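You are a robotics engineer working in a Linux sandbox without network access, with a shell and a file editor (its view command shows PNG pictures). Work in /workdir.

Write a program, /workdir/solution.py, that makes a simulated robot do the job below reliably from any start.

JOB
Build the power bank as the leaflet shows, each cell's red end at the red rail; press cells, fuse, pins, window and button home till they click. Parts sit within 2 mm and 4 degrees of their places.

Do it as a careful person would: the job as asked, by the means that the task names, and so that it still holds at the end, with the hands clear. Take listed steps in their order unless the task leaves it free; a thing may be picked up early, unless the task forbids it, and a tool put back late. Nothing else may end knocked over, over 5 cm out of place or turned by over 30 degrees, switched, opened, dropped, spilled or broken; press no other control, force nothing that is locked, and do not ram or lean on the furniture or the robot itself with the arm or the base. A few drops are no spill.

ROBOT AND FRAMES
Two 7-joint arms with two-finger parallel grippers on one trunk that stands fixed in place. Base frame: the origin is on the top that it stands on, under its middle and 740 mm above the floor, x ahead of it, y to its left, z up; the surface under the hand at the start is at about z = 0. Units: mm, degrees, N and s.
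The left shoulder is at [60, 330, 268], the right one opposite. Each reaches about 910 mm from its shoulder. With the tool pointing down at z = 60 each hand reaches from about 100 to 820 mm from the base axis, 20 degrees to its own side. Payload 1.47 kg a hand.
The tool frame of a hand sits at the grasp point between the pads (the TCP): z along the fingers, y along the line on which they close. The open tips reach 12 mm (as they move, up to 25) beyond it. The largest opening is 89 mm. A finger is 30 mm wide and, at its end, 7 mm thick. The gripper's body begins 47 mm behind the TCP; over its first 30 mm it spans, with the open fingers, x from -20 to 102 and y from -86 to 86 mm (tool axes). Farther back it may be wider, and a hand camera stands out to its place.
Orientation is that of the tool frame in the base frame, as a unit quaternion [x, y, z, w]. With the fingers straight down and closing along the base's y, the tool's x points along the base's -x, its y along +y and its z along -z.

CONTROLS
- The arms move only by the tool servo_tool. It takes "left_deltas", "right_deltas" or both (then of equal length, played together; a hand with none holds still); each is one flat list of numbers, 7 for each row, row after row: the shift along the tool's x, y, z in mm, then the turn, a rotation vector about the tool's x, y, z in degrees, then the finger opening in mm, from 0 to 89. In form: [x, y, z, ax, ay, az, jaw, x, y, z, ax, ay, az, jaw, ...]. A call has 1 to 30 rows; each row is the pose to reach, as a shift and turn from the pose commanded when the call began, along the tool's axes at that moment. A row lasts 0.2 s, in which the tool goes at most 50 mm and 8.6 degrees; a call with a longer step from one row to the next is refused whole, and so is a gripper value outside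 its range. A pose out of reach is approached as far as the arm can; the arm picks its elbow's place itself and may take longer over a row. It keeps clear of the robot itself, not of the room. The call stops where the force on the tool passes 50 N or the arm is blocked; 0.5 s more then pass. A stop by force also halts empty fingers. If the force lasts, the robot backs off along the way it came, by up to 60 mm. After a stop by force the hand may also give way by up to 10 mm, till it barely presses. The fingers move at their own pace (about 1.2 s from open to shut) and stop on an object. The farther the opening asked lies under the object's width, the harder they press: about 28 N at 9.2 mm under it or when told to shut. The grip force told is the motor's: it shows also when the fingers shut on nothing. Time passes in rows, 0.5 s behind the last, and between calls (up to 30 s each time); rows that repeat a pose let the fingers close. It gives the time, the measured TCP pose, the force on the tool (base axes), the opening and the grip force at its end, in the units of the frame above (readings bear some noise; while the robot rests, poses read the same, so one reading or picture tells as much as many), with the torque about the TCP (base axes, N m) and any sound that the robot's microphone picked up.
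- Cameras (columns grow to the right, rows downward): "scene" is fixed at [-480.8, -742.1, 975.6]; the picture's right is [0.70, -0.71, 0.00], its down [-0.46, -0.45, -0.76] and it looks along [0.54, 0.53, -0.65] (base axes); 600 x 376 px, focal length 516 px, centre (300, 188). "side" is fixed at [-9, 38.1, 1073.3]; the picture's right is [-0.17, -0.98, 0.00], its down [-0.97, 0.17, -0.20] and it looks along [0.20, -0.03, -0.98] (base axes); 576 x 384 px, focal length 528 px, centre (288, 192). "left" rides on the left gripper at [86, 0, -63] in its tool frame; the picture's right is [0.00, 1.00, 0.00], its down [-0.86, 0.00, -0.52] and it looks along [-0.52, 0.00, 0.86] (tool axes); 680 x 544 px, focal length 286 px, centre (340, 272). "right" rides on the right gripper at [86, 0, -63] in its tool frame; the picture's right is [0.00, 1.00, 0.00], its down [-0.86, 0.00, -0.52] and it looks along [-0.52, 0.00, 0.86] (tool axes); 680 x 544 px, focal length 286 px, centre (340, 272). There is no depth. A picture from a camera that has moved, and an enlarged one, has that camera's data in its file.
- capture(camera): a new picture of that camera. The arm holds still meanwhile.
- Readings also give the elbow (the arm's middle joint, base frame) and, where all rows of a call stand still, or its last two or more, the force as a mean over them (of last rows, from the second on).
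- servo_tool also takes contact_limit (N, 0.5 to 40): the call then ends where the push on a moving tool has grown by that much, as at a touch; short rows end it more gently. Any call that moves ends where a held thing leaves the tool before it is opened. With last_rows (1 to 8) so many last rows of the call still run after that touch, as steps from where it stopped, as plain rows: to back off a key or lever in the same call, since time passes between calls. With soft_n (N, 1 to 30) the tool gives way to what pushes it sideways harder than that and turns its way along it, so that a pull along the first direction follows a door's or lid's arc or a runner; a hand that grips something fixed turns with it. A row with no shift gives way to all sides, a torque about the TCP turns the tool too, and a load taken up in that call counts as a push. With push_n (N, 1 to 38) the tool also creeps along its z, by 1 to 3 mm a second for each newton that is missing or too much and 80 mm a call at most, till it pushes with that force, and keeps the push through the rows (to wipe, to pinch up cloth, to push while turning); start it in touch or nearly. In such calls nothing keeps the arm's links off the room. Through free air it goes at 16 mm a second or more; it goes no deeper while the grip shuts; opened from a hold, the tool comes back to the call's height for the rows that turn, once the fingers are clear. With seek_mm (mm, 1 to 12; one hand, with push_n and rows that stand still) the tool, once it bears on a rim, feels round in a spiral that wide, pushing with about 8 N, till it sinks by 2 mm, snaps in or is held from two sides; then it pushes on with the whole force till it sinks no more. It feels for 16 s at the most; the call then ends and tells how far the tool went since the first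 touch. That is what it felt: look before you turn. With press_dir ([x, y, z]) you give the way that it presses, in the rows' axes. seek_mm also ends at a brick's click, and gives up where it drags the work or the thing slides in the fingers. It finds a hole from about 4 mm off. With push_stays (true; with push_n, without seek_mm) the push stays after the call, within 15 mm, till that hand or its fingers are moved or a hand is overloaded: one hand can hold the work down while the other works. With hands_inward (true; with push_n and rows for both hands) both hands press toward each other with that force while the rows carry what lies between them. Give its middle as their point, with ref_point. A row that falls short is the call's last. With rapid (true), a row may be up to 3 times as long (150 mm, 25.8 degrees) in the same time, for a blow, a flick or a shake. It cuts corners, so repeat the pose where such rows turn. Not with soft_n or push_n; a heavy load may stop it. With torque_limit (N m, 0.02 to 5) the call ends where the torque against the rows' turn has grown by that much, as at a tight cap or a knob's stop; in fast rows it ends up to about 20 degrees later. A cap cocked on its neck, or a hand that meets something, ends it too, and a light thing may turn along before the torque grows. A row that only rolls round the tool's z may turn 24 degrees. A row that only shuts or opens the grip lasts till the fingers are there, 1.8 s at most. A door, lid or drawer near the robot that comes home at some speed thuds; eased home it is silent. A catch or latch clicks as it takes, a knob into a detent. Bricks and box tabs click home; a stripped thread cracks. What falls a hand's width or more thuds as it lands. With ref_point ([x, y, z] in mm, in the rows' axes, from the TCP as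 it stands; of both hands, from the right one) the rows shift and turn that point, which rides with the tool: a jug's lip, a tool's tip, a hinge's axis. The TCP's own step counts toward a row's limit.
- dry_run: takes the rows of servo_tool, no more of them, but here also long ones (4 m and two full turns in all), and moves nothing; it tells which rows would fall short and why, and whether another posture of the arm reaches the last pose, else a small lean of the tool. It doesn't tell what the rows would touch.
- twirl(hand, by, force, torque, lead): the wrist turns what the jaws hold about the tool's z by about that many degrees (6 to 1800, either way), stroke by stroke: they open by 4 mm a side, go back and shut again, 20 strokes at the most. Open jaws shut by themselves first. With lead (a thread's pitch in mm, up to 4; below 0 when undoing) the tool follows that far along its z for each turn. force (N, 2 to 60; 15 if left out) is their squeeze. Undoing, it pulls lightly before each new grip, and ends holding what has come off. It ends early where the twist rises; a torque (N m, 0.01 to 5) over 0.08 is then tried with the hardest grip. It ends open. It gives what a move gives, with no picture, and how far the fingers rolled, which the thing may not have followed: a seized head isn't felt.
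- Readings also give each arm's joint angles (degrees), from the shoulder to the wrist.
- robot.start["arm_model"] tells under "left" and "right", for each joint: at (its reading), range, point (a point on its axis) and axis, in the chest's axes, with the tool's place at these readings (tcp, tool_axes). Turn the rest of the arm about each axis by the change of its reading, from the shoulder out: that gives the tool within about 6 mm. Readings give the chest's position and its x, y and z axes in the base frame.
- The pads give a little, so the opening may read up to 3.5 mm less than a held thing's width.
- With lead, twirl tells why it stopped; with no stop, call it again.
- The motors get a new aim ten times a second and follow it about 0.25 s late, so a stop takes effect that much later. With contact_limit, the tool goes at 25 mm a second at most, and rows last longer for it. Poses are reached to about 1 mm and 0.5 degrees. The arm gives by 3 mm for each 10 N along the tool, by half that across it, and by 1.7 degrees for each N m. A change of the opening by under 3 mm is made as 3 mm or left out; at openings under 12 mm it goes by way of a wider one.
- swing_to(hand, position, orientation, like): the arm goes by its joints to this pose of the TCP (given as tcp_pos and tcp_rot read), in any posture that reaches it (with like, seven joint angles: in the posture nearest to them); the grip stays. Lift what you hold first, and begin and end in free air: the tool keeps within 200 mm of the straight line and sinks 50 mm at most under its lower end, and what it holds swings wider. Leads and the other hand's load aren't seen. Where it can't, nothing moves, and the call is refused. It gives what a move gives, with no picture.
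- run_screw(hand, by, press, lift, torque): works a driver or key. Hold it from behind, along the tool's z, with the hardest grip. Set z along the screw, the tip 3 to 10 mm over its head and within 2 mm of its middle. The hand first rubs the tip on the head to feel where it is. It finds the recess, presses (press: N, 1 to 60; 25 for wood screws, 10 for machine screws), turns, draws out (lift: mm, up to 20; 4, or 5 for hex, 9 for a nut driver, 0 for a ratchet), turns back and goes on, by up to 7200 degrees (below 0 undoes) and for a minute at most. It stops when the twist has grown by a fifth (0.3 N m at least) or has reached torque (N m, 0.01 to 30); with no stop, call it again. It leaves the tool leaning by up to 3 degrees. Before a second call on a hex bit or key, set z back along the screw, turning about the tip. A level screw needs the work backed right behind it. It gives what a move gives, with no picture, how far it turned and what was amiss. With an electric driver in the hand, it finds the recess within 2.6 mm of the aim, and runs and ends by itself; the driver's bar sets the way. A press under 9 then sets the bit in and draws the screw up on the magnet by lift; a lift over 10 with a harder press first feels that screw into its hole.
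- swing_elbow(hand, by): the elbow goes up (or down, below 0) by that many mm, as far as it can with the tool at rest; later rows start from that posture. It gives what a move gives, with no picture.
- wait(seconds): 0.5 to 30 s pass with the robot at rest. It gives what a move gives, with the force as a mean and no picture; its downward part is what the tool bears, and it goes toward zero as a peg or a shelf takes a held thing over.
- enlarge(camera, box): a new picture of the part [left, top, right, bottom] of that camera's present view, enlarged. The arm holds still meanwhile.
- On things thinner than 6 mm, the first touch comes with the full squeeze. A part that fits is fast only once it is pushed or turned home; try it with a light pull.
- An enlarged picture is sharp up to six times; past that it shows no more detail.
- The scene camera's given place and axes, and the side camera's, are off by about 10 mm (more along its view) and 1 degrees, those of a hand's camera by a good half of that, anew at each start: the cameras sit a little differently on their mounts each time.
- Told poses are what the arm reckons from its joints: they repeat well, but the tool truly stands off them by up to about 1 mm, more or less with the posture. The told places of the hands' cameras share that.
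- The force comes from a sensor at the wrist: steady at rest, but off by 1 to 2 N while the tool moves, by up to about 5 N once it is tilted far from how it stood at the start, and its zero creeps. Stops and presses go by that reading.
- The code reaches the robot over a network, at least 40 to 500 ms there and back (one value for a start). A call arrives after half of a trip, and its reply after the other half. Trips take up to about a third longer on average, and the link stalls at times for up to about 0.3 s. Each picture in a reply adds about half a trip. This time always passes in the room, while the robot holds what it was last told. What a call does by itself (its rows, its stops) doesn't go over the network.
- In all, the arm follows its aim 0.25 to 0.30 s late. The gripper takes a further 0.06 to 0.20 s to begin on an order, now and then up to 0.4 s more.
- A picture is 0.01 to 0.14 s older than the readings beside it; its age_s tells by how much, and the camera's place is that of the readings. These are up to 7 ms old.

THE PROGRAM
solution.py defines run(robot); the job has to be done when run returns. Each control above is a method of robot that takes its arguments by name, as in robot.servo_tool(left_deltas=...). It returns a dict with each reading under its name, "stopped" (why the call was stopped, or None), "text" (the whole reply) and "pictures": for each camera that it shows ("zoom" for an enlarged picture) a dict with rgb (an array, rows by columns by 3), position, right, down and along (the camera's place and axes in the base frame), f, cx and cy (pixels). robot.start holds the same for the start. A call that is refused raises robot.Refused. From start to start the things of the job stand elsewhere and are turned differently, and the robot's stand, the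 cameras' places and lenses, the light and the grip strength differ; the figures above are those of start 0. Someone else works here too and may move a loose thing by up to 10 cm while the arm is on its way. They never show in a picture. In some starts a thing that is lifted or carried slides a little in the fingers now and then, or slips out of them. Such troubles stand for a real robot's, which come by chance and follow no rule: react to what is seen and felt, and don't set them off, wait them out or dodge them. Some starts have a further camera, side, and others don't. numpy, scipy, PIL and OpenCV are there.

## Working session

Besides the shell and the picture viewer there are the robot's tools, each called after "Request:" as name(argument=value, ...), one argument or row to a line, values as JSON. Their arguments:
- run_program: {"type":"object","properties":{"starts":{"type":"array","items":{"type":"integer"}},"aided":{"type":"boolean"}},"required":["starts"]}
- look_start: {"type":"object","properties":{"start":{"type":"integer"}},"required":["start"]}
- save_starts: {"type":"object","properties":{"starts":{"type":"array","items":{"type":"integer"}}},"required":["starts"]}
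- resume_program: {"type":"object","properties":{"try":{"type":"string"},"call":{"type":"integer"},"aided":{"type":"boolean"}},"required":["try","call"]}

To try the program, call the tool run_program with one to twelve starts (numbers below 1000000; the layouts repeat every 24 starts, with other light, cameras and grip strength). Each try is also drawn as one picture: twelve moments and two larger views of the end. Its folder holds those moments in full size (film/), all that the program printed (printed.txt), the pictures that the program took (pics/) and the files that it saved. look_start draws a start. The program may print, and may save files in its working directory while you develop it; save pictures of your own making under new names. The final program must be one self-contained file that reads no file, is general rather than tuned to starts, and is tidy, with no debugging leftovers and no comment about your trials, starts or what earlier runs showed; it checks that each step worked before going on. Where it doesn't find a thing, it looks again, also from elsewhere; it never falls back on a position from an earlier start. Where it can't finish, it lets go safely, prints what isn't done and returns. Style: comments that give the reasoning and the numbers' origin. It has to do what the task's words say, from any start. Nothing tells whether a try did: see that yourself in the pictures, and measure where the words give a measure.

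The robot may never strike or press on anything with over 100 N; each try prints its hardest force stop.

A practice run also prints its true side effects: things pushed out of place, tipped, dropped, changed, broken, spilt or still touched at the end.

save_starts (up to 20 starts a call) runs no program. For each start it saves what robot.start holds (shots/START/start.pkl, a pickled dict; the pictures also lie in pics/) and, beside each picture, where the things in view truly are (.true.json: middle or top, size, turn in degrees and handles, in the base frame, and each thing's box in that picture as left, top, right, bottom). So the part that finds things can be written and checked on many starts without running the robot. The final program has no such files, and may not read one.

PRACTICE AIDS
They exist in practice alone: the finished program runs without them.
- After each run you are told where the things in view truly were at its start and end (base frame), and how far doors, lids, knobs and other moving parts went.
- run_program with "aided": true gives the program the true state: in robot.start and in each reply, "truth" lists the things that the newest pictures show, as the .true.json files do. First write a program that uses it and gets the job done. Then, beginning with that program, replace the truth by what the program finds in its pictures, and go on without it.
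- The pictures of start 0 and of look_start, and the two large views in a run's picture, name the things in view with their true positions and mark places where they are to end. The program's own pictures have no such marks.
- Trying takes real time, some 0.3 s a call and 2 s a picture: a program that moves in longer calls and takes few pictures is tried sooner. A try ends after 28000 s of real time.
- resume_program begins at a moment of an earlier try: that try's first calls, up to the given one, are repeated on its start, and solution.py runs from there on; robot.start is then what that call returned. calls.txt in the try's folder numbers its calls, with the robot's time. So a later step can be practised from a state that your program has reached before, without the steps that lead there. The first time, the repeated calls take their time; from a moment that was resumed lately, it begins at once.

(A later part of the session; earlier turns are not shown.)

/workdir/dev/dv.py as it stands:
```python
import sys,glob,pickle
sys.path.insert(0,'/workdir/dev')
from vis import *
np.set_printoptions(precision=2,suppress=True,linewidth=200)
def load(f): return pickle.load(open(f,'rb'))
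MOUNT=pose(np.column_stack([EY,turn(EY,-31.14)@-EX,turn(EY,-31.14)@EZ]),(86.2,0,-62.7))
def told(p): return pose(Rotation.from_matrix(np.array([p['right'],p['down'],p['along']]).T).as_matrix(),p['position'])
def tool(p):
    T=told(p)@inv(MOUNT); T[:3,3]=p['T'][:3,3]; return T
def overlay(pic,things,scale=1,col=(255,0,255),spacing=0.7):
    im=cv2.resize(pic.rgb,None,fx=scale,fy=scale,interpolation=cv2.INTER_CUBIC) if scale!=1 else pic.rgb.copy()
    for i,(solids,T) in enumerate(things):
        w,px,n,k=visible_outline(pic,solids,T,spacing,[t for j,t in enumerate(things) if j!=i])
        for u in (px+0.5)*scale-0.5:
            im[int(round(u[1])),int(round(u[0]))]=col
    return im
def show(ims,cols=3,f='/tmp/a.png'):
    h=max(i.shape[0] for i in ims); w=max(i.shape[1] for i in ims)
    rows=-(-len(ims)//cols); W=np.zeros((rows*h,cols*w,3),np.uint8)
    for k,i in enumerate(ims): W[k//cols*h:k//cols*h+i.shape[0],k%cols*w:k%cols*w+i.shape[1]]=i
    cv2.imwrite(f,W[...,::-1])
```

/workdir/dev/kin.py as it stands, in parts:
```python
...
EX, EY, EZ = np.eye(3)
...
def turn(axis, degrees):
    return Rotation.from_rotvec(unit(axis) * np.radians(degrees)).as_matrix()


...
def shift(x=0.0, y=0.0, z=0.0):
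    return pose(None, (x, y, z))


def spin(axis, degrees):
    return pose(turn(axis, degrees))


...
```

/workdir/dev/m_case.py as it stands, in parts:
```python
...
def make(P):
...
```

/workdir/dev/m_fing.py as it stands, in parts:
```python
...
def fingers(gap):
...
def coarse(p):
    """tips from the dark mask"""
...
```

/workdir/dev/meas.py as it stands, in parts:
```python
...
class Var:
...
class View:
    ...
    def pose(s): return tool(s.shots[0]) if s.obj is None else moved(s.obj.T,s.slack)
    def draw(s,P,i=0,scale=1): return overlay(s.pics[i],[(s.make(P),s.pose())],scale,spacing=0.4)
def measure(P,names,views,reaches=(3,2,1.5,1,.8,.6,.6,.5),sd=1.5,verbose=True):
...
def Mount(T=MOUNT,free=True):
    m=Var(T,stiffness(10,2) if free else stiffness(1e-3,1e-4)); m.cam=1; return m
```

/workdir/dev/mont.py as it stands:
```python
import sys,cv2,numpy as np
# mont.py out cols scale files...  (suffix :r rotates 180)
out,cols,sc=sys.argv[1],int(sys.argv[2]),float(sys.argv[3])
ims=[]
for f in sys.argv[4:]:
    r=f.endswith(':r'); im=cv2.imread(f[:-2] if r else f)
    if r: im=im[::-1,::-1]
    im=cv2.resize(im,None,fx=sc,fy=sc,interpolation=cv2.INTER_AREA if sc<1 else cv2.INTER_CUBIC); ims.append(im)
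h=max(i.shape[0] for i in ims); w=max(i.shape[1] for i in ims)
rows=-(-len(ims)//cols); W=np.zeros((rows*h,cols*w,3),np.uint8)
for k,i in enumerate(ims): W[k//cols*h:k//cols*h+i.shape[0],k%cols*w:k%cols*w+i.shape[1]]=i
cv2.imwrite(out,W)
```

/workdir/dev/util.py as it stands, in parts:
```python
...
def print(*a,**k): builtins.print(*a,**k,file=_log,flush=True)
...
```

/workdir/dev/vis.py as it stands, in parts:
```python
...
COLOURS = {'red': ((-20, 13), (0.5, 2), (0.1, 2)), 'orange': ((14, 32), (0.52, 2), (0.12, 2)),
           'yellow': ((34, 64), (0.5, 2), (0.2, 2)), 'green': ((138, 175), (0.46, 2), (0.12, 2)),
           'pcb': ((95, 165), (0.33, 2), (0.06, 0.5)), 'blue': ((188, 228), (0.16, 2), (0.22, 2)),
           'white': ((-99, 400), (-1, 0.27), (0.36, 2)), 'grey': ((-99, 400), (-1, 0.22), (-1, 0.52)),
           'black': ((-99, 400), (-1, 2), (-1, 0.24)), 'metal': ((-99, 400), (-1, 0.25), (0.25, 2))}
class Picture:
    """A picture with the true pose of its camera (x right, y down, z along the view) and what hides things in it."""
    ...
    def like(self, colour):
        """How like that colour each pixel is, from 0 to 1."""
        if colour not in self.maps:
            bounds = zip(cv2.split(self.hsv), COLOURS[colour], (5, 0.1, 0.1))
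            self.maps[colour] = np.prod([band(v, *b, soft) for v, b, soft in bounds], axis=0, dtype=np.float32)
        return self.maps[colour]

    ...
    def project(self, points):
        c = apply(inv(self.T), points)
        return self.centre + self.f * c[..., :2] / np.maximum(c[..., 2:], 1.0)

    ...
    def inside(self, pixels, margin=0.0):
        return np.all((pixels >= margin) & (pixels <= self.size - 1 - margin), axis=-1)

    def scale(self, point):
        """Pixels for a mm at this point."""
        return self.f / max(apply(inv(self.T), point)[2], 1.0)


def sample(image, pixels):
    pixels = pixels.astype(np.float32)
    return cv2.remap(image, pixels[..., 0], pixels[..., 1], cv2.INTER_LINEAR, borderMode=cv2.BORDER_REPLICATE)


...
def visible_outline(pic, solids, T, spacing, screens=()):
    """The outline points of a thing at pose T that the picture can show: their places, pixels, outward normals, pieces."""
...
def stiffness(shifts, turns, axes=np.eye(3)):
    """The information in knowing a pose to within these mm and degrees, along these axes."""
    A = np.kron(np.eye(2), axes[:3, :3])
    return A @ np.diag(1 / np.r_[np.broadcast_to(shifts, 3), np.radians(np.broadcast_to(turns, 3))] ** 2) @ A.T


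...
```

View /tmp/a.png

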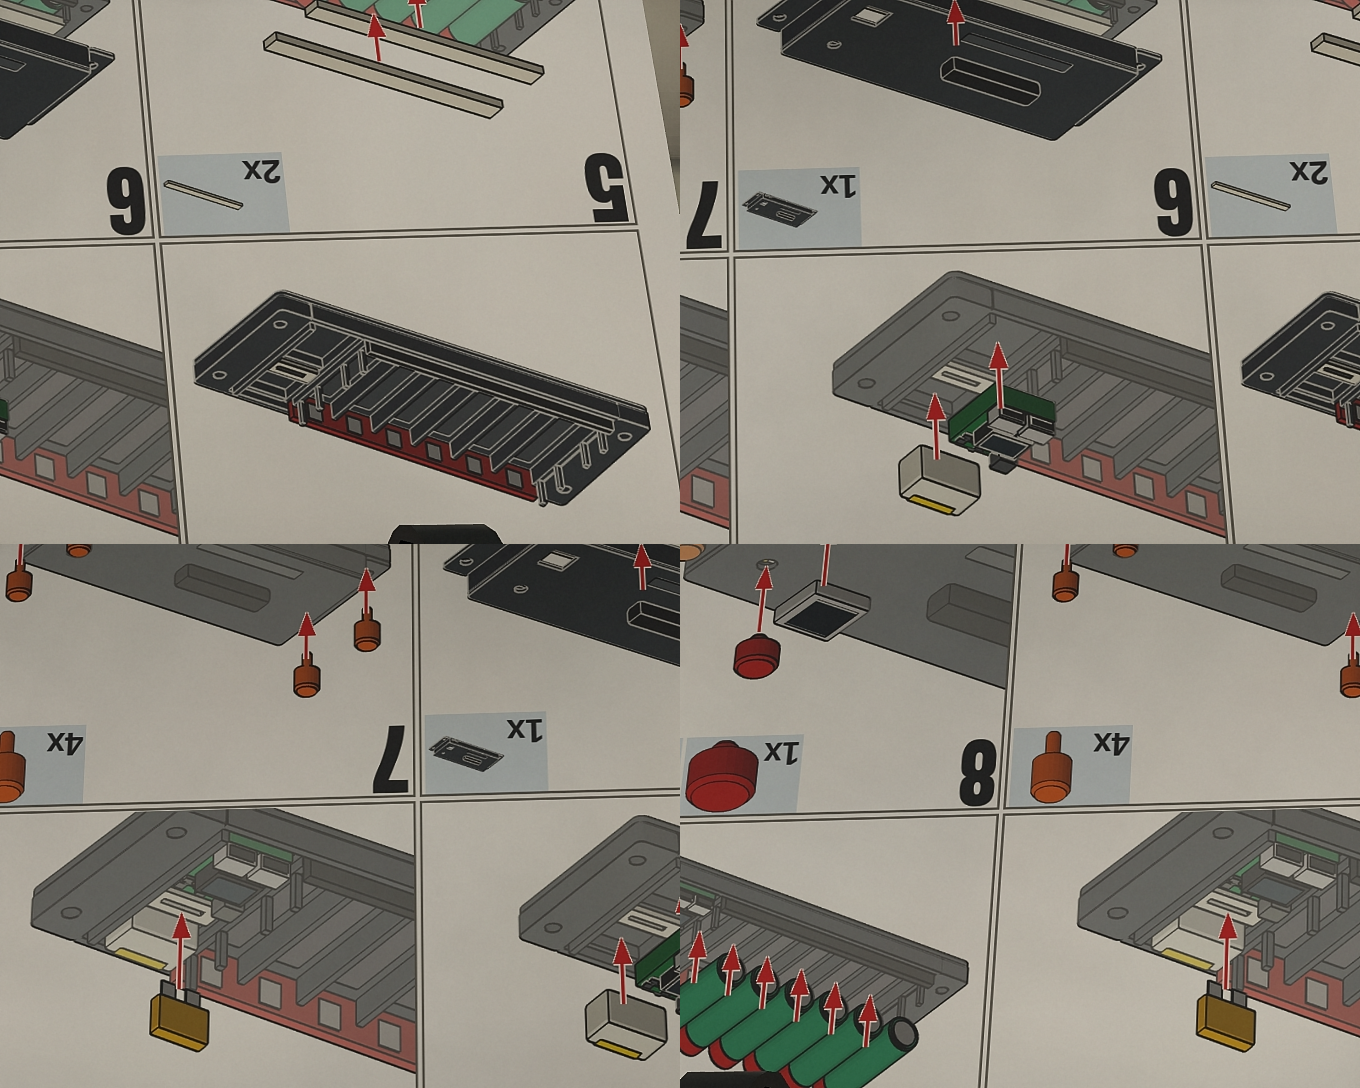

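View /tmp/b.png

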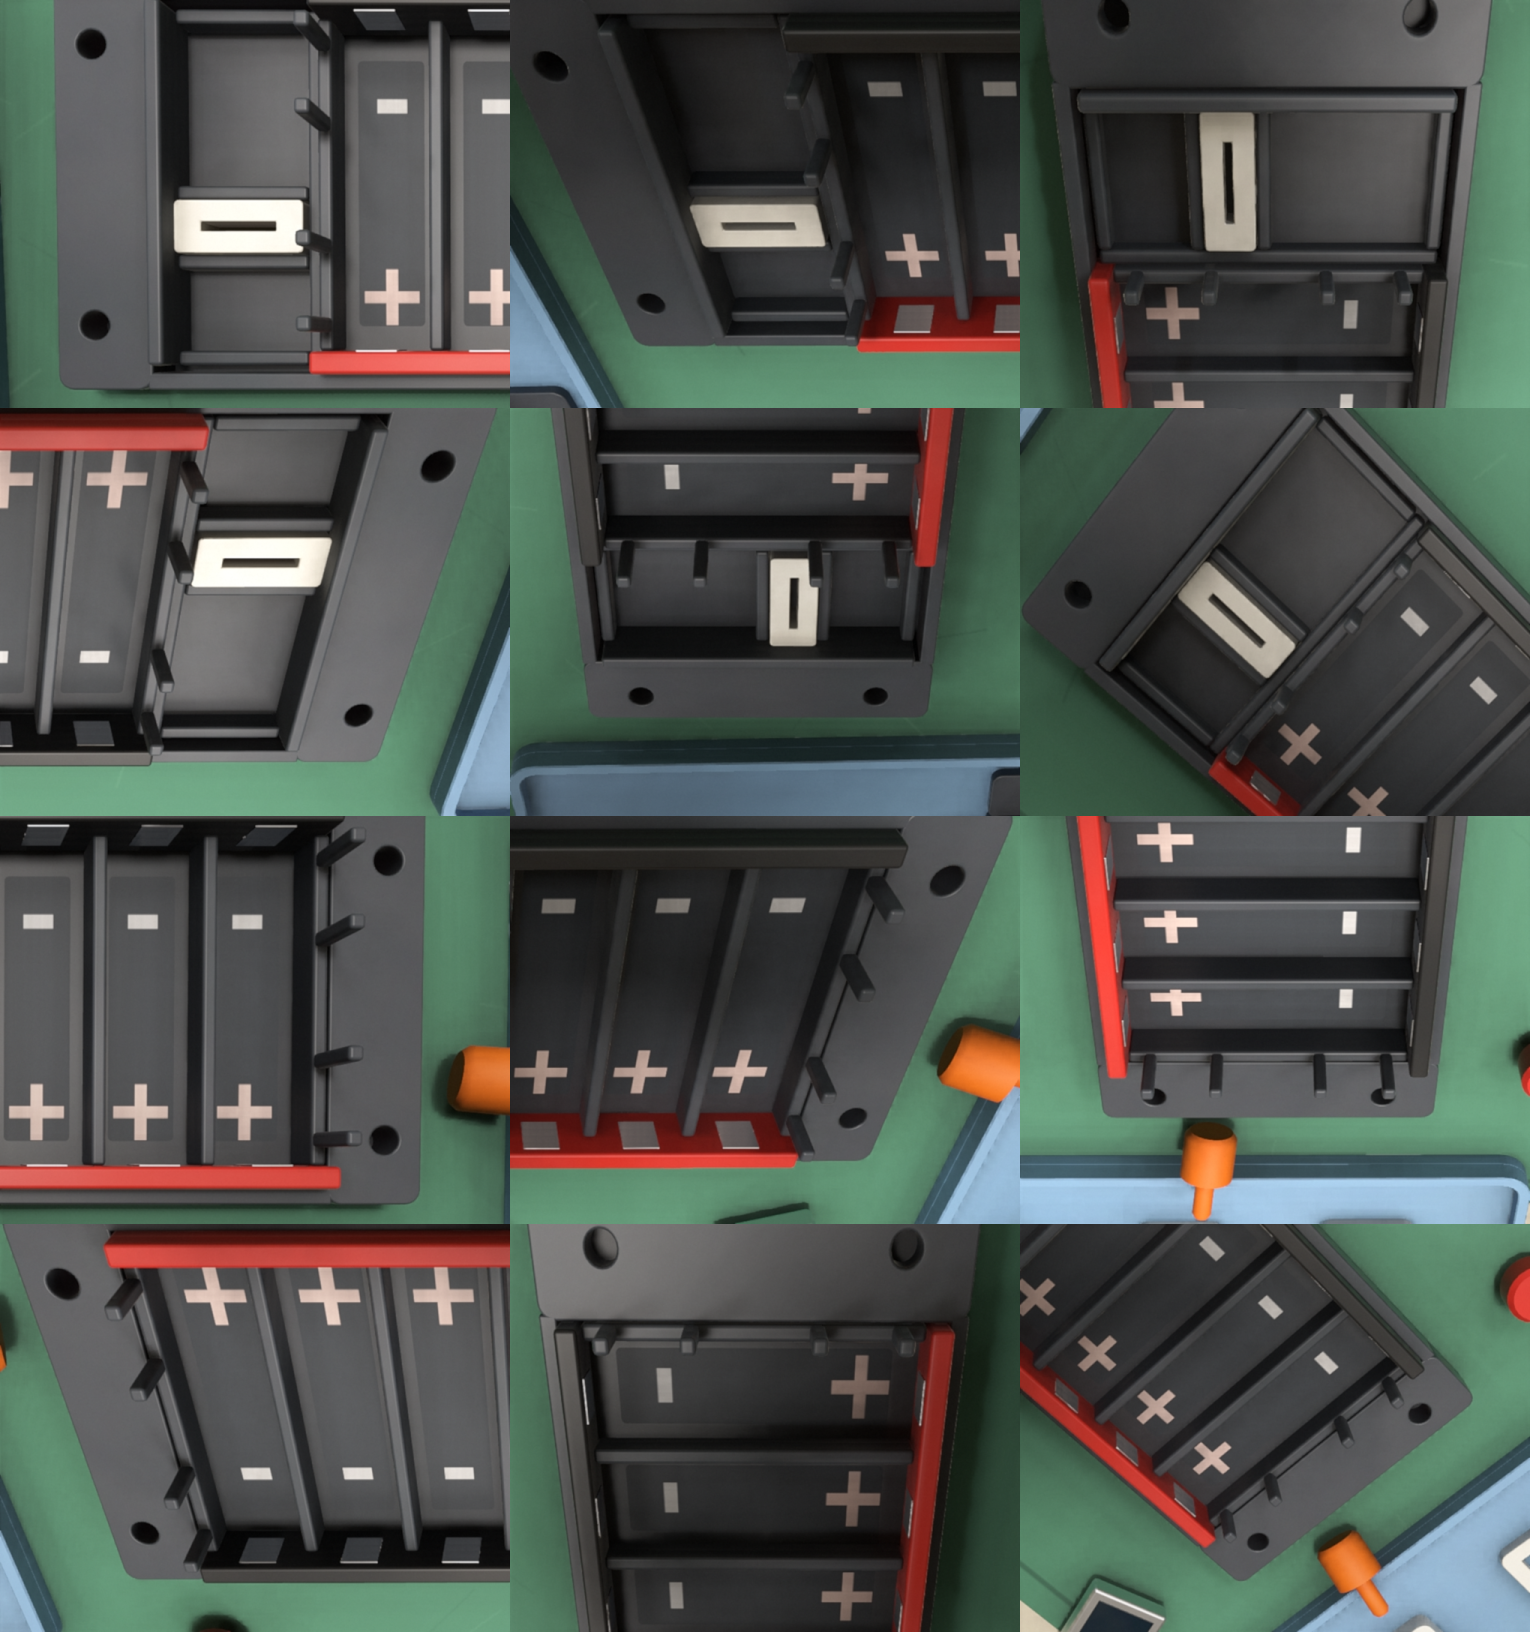

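```bash
cd /workdir/runs/008_start2; python3 ../../dev/mont.py /tmp/a.png 4 0.55 win?.png but?.png fuse?.png board1.png torch?.png;  python3 ../../dev/mont.py /tmp/b.png 4 0.55 lw?.png la?.png pw?.png tw[0-1].png ta0.png tb0.png
```

```text
(no output)
```

View /tmp/a.png

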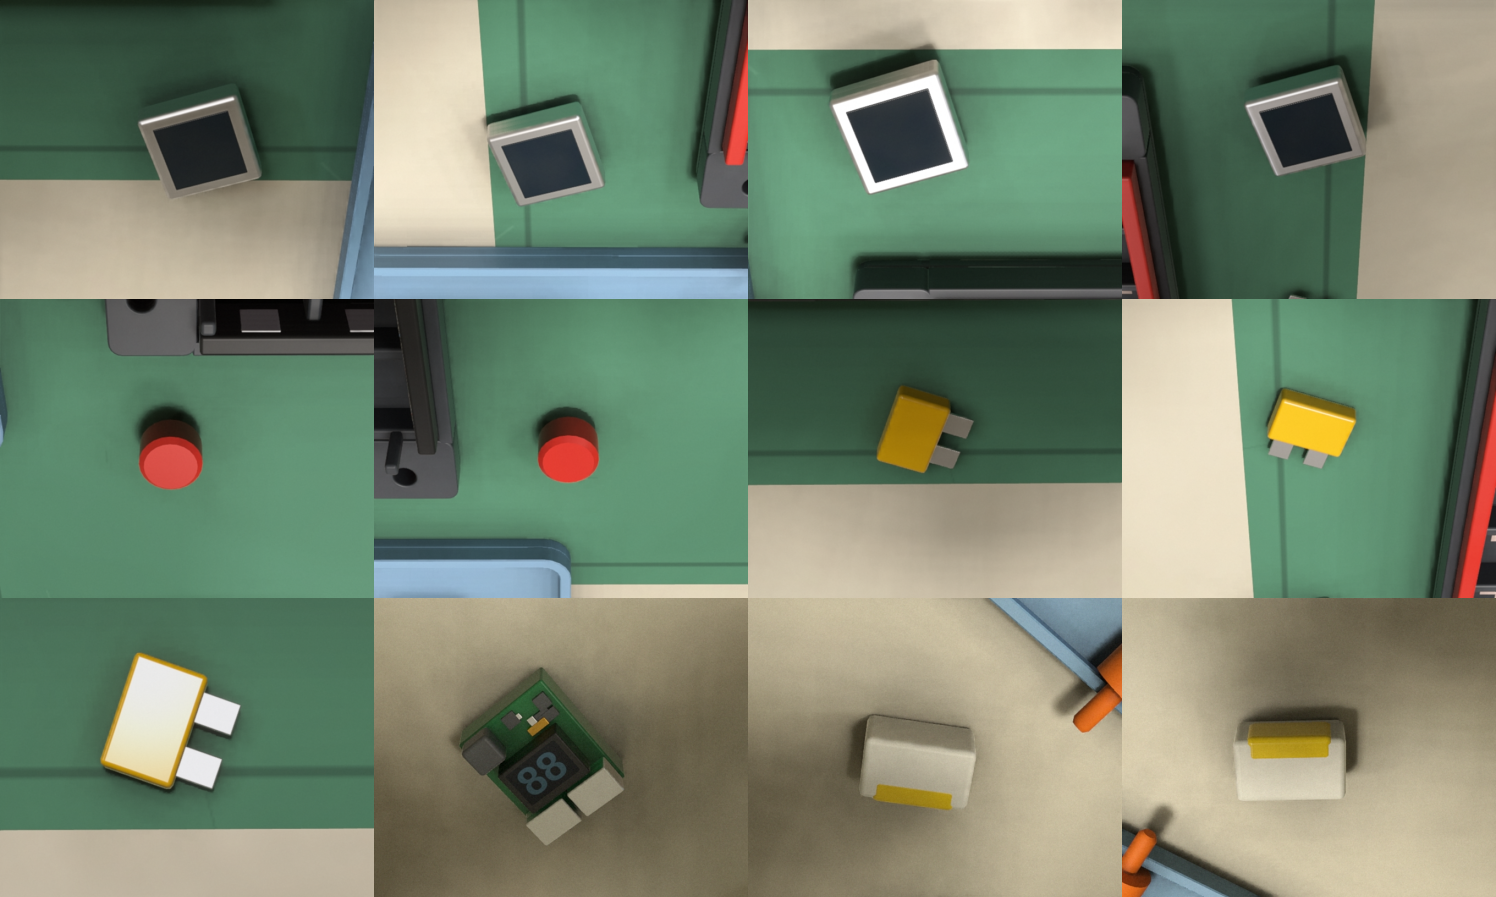

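View /tmp/b.png

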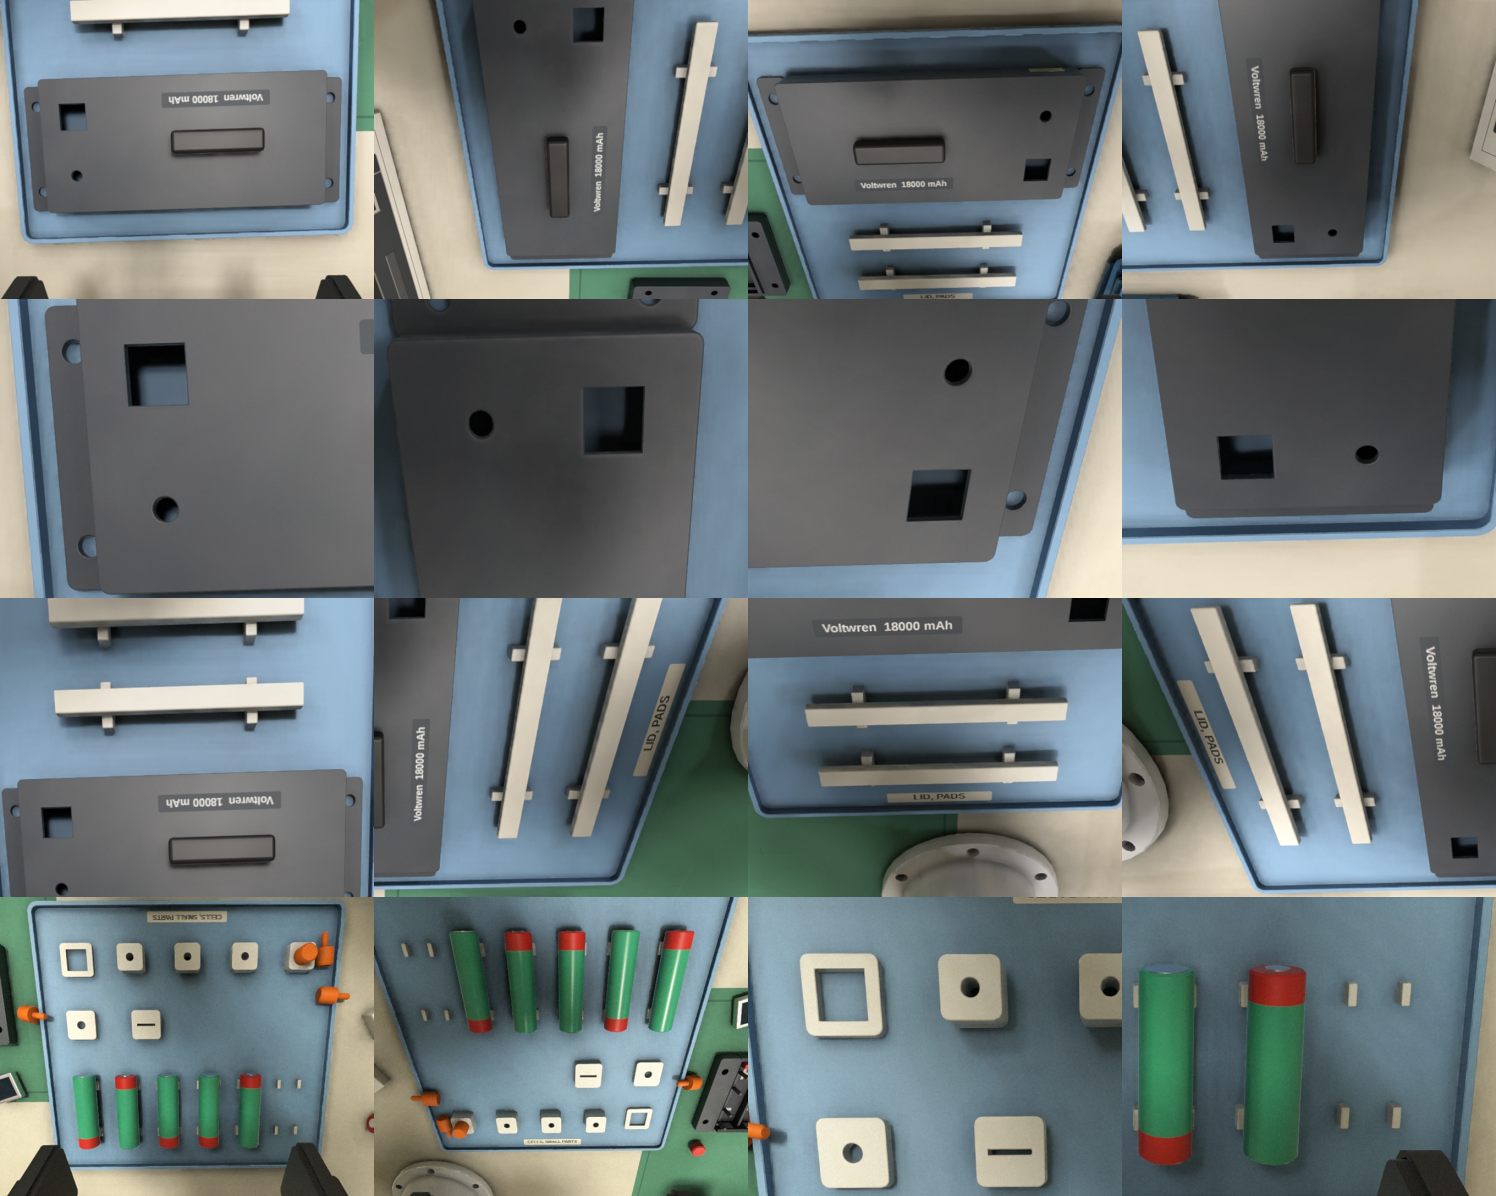

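```bash
cd /workdir/dev; ls ../runs/007_start2 | grep pkl | tr '\n' ' '; cat > m2.py <<'EOF'
from meas import *
import m_case,m_fing,json
from m_fing import fingers,coarse
P,ML=load('joint1.pkl'); print({k:round(float(v),2) for k,v in P.items()})
s=2
L=lambda n: load(f'/workdir/runs/008_start2/{n}.pkl')
p=L('right_bg'); print(p['gap'])
M=Mount(coarse(p)); print((M.T-MOUNT)[:3,3])
fv=[View(fingers(p['gap']),None,M,[p])]
C=Var(pose(turn(EZ,-90),(213,-70,0)),stiffness((2,2,1),(.01,.01,2)))
cv=[View(m_case.make,C,M,[L(f'cw{k}'),L(f'ca{k}'),L(f'cb{k}')]) for k in range(6)]
measure(P,[],fv,reaches=(3,2,1.5,1,.6))
measure(P,[],fv+cv,reaches=(2,2,1.5,1,1,.6))
m_case.FULL=True
show([cv[k].draw(P,1) for k in (0,1,2,3,4,5)],3)
pickle.dump((M.T,C.T),open('r2.pkl','wb'))
EOF
python3 m2.py
```

```text
left_case0.pkl left_case1.pkl left_case2.pkl left_case3.pkl left_case4.pkl left_case5.pkl left_case6.pkl left_case7.pkl left_f0.pkl left_f0a.pkl left_f14.pkl left_f14a.pkl left_f40.pkl left_f40a.pkl left_f89.pkl left_f89a.pkl left_f89b.pkl right_case0.pkl right_case1.pkl right_case2.pkl right_case3.pkl right_case4.pkl right_case5.pkl right_case6.pkl right_case7.pkl right_f0.pkl right_f0a.pkl right_f14.pkl right_f14a.pkl right_f40.pkl right_f40a.pkl right_f89.pkl right_f89a.pkl right_f89b.pkl {'x0': -72.09, 'pitch': 22.21, 'yp': 21.86, 'ym': -18.51, 'fl': 3.16, 'hx': 96.48, 'hy': 27.98, 'hr': 2.8, 'top': 11.97, 'fx': 86.0, 'L': 104.0, 'W': 41.0, 'r0': -84.53, 'r1': 51.44, 'ry0': 33.25, 'ry1': 37.66, 'rz': 18.16, 'ux': 68.01, 'uy': 7.99, 'ul': 13.09, 'uw': 5.33, 'uz': 10.88, 'sl': 7.5, 'sw': 0.91, 'pl': 5.94, 'pw': 1.35, 'ml': 3.29, 'mw': 1.56, 'px0': -85.0, 'px1': 51.0, 'py0': 10.0, 'py1': 27.0, 'pr': 1.2, 'pz': 25.0, 'dz': 12.0, 'dw': 1.1, 'wx0': 82.0, 'wx1': 85.0, 'wz': 15.0, 'lz': 8.0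, 'b0': -32.0, 'b1': 2.0, 't0': -0.04, 't1': 34.0, 'lx': 54.0, 'fw': 17.1, 'pw_': 15.0, 'pin': 1.5, 'pt': 2.14, 'ft': 6.74, 'rib': 10.88, 'rt': 14.34, 'rw': 7.5, 'g0': -0.02, 't89': 0.08, 'back': 37.0}
88.8
[ 23.05 -25.04 -37.73]
{}
 mount [ 26.69 -29.93 -44.12] [-0.54  1.01 -1.1 ]
{}
 mount [ 26.26 -31.89 -45.07] [-0.42  1.55 -2.07]
 T [212.72 -69.5   -1.14] [-88.26  -0.     0.  ] slack [0.73 0.67 0.48]
```

View /tmp/a.png

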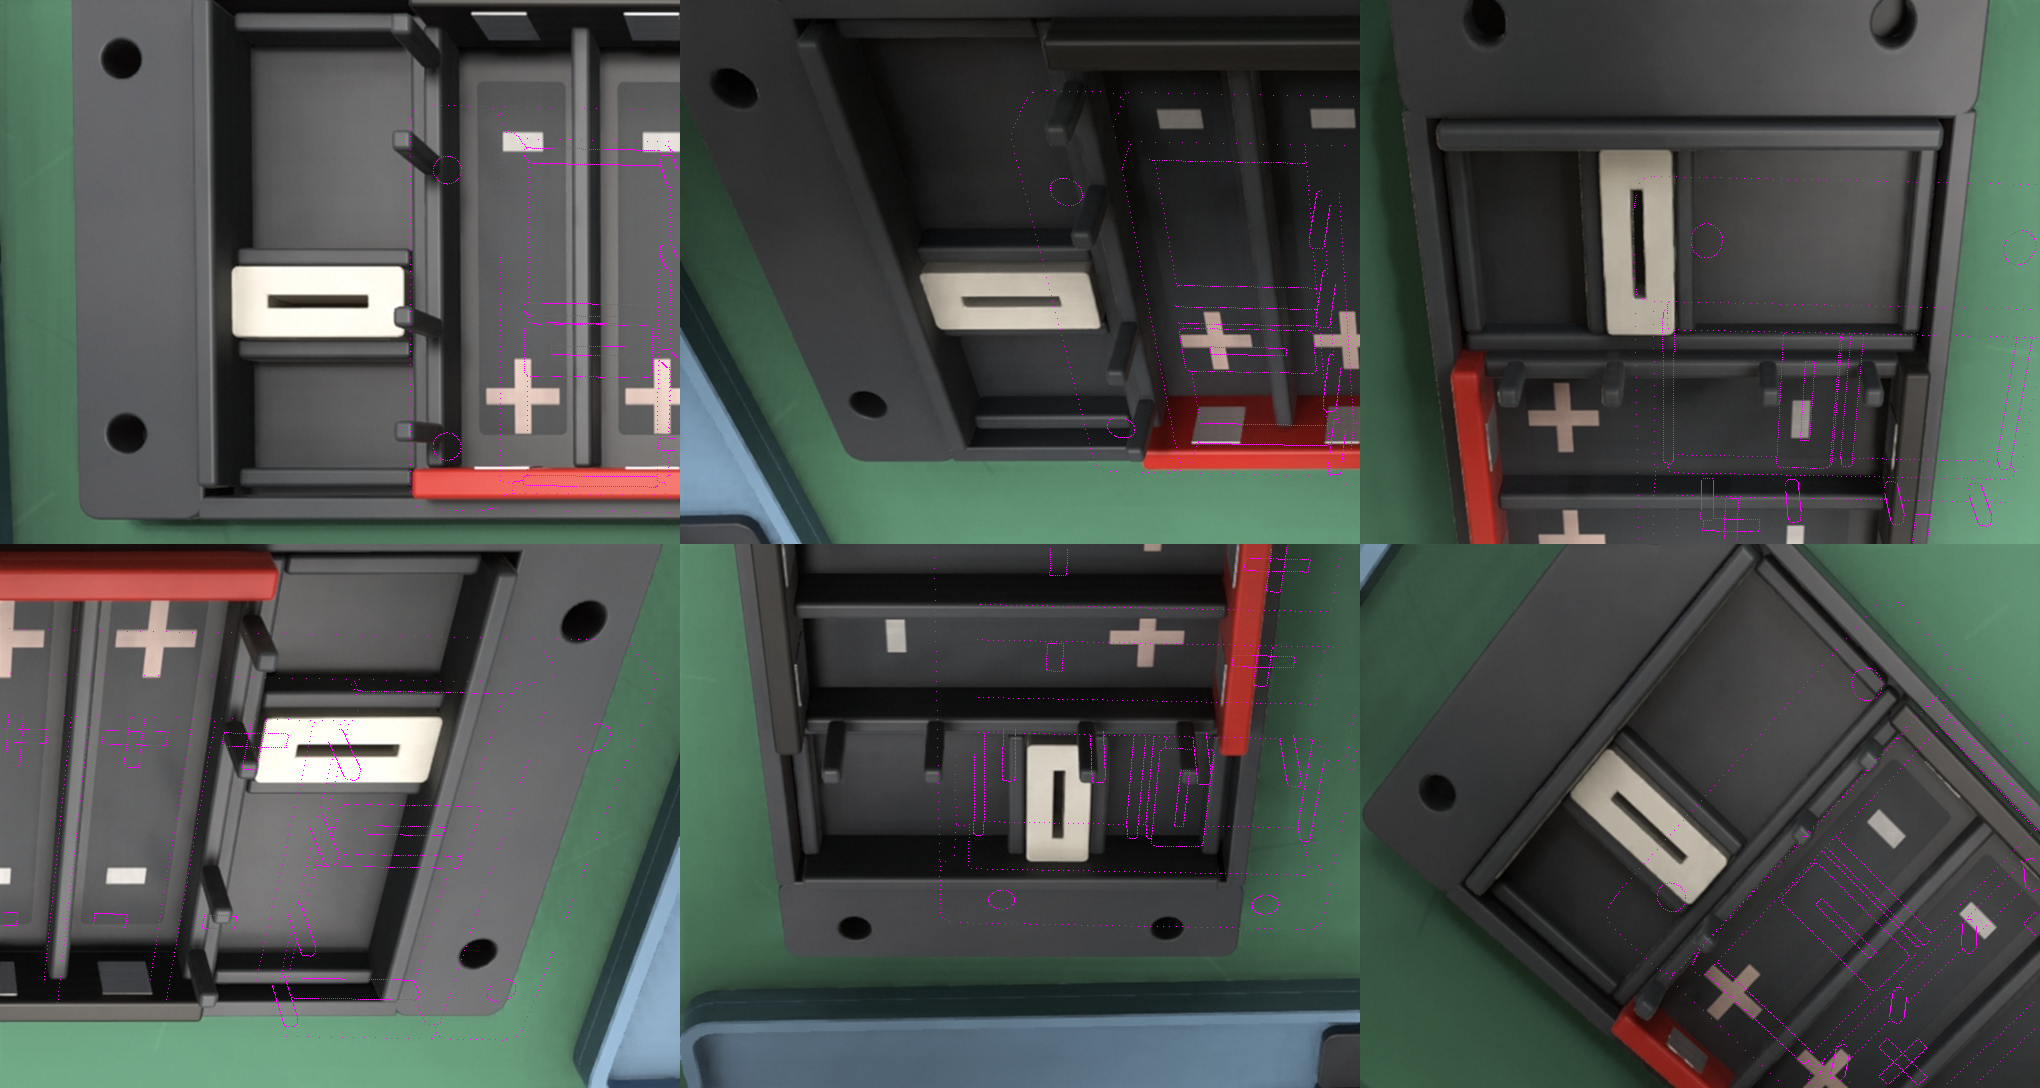

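```bash
cd /workdir/dev; cat >> vis.py <<'EOF'


def lattice(radius, step, heights=(0,)):
    """Shifts on a level grid, at each of these heights."""
    line = np.arange(-int(radius / step), int(radius / step) + 1) * step
    return np.array([(x, y, z) for x in line for y in line for z in heights], float)


def agreement(pics, solids, T, shifts=np.zeros((1, 3)), blur=1.0, screens=()):
    """For each shift of the thing, how well its outline agrees with the pictures, from 0 to 1: blur mm inside it
    there should be the piece's colour, and as far outside something else."""
    total, count = np.zeros(len(shifts)), 10.0
    spacing = max(1.5 * blur, sum(s.radius for s in solids if s.colour) / 60)
    for pic in pics:
        world, _, normals, piece = visible_outline(pic, solids, T, spacing, screens)
        colours = np.array([s.colour or '' for s in solids])[piece]
        weight = np.array([s.weight for s in solids])[piece]
        for colour in set(colours):
            these = colours == colour
            at = pic.project(world[these, None] + shifts)
            side = normals[these, None] * max(blur * pic.scale(T[:3, 3]), 1.3)
            value = np.clip((np.linalg.norm(sample(pic.smooth, at - side) - sample(pic.smooth, at + side), axis=2) - 0.02) / 0.08, 0, 1)
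            if colour in COLOURS:
                value *= (0.2 + 0.8 * sample(pic.like(colour), at - side)) * (1 - 0.4 * sample(pic.like(colour), at + side))
            total += weight[these] @ (value * pic.inside(at))
        count += weight.sum()
    return total / count


def match(solids, poses, pics, shifts, blur=1.0, screens=()):
    """Each of the poses with the shift that suits it best, as (agreement, pose), the best first."""
    found = []
    for T in poses:
        scores = agreement(pics, solids, T, shifts, blur, screens)
        found.append((scores.max(), shift(*shifts[scores.argmax()]) @ T))
    return sorted(found, key=lambda f: -f[0])
EOF
cat > m2.py <<'EOF'
from meas import *
import m_case,m_fing,json
from m_fing import fingers,coarse
P,ML=load('joint1.pkl'); P['t0']=0
PC={**P,'t0':17}
s=2
L=lambda n: load(f'/workdir/runs/008_start2/{n}.pkl')
M=Mount()
C=Var(pose(turn(EZ,-90),(213,-70,0)),stiffness((2,2,1),(.01,.01,2)))
# mount shift from the case's apparent shift in each view
sol=m_case.make(PC); A=[];b=[]
for k in range(6):
    p=L(f'cw{k}'); pic=Picture(p,tool(p)@MOUNT)
    sc,T=match(sol,[C.T@spin(EZ,a) for a in(-1.5,0,1.5)],[pic],lattice(12,1.5,(-6,-3,0,3,6)),1.2)[0]
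    print(k,round(sc,2),T[:3,3]-C.T[:3,3]); A.append(-tool(p)[:3,:3]); b.append(T[:3,3]-C.T[:3,3])
d=np.linalg.lstsq(np.vstack(A),np.concatenate(b),rcond=None)[0]; print(d)
M.T=shift(*d)@MOUNT
cv=[View(m_case.make,C,M,[L(f'cw{k}'),L(f'ca{k}'),L(f'cb{k}')]) for k in range(6)]
measure(PC,[],cv,reaches=(3,3,2,2,1.5,1,1,.6))
m_case.FULL=True
show([cv[k].draw(PC,1) for k in (0,1,2,3,4,5)],3)
pickle.dump((M.T,C.T),open('r2.pkl','wb'))
EOF
time python3 m2.py
```

```text
0 0.79 [-3. -3.  3.]
1 0.77 [-4.5 -3.   0. ]
2 0.82 [ 3.  -4.5  0. ]
3 0.74 [3.  1.5 0. ]
4 0.77 [-3.  3.  0.]
5 0.8 [-1.5 -6.   3. ]
[-4.02  2.78  1.18]
{}
 T [212.94 -70.43  -0.04] [-89.99  -0.    -0.  ] slack [0.14 0.08 0.42]
 mount [-3.64  1.08  1.09] [-0.05  0.24  0.16]
real	0m4.189s
user	0m4.163s
sys	0m0.325s
```

View /tmp/a.png

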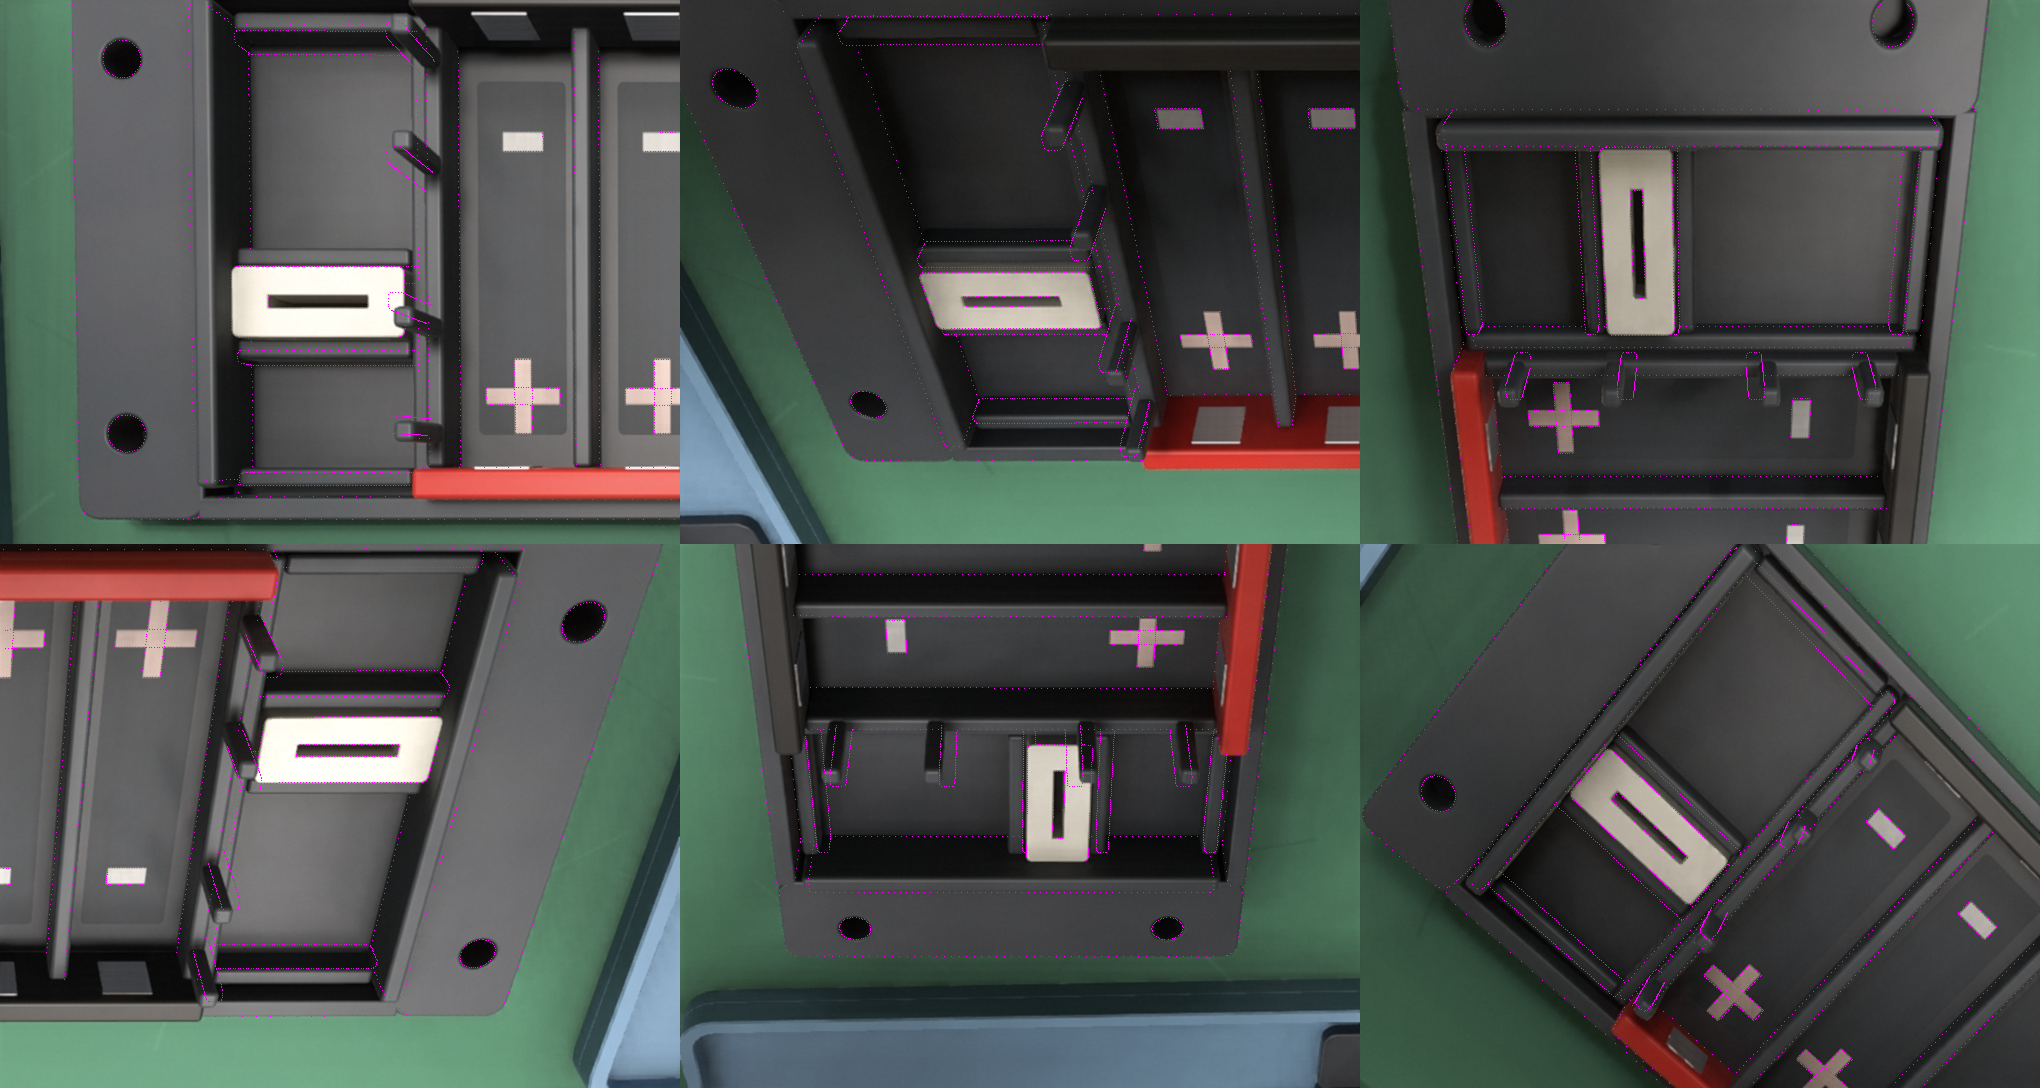

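```bash
cd /workdir/dev; cat > m3.py <<'EOF'
from meas import *
import m_case
P,ML=load('joint1.pkl'); P.update(t0=16,t1=33,b0=-33,b1=0,py0=11.8,py1=27.6,px1=50.2,px0=-83.5,wx0=81.6,wx1=84.5,lx=54.4,wz=16)
MT,CT=load('r2.pkl'); M=Mount(MT); C=Var(CT,stiffness((2,2,.1),(.01,.01,2)))
L=lambda n: load(f'/workdir/runs/008_start2/{n}.pkl')
m_case.FULL=True
cv=[View(m_case.make,C,M,[L(f'ca{k}'),L(f'cb{k}')]) for k in range(6)]
P=measure(P,'px0 px1 py0 py1 pr pz dz dw wx0 wx1 wz lz b0 b1 t0 t1 lx'.split(),cv,reaches=(1,1,.8,.6,.5))
P=measure(P,'px0 px1 py0 py1 pr pz dz dw wx0 wx1 wz lz b0 b1 t0 t1 lx x0 pitch yp ym fl hx hy hr top r0 r1 ry0 ry1 rz ux uy ul uw uz sl sw pl pw ml mw fx L W'.split(),cv,reaches=(.6,.5,.4,.4))
show([cv[k].draw(P,0,1.4) for k in (0,2)],2)
pickle.dump((P,M.T,C.T),open('r3.pkl','wb'))
EOF
time python3 m3.py
```

```text
{'px0': -83.18, 'px1': 50.05, 'py0': 12.11, 'py1': 27.93, 'pr': 1.39, 'pz': 24.98, 'dz': 12.01, 'dw': 1.4, 'wx0': 81.51, 'wx1': 84.67, 'wz': 13.88, 'lz': 9.23, 'b0': -33.49, 'b1': -0.2, 't0': 15.93, 't1': 33.8, 'lx': 54.1}
 T [212.94 -70.47  -0.04] [-90.06  -0.    -0.  ] slack [0.13 0.11 0.42]
 mount [-3.83  1.26  1.01] [-0.01  0.19  0.23]
{'px0': -83.47, 'px1': 50.25, 'py0': 12.16, 'py1': 28.02, 'pr': 1.39, 'pz': 24.84, 'dz': 11.63, 'dw': 1.49, 'wx0': 81.68, 'wx1': 84.95, 'wz': 13.74, 'lz': 9.16, 'b0': -33.59, 'b1': -0.14, 't0': 15.99, 't1': 33.93, 'lx': 54.43, 'x0': -72.33, 'pitch': 22.29, 'yp': 21.92, 'ym': -18.57, 'fl': 2.84, 'hx': 96.82, 'hy': 28.1, 'hr': 2.93, 'top': 11.75, 'r0': -84.92, 'r1': 51.73, 'ry0': 33.34, 'ry1': 37.77, 'rz': 17.78, 'ux': 68.22, 'uy': 8.01, 'ul': 13.04, 'uw': 5.36, 'uz': 10.72, 'sl': 7.57, 'sw': 0.94, 'pl': 5.94, 'pw': 1.33, 'ml': 3.29, 'mw': 1.54, 'fx': 86.01, 'L': 104.41, 'W': 41.16}
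 T [212.91 -70.42  -0.02] [-90.    -0.01  -0.  ] slack [0.18 0.07 0.35]
 mount [-3.26  1.07  0.58] [-0.08  0.25  0.18]
real	0m10.391s
user	0m11.427s
sys	0m0.204s
```

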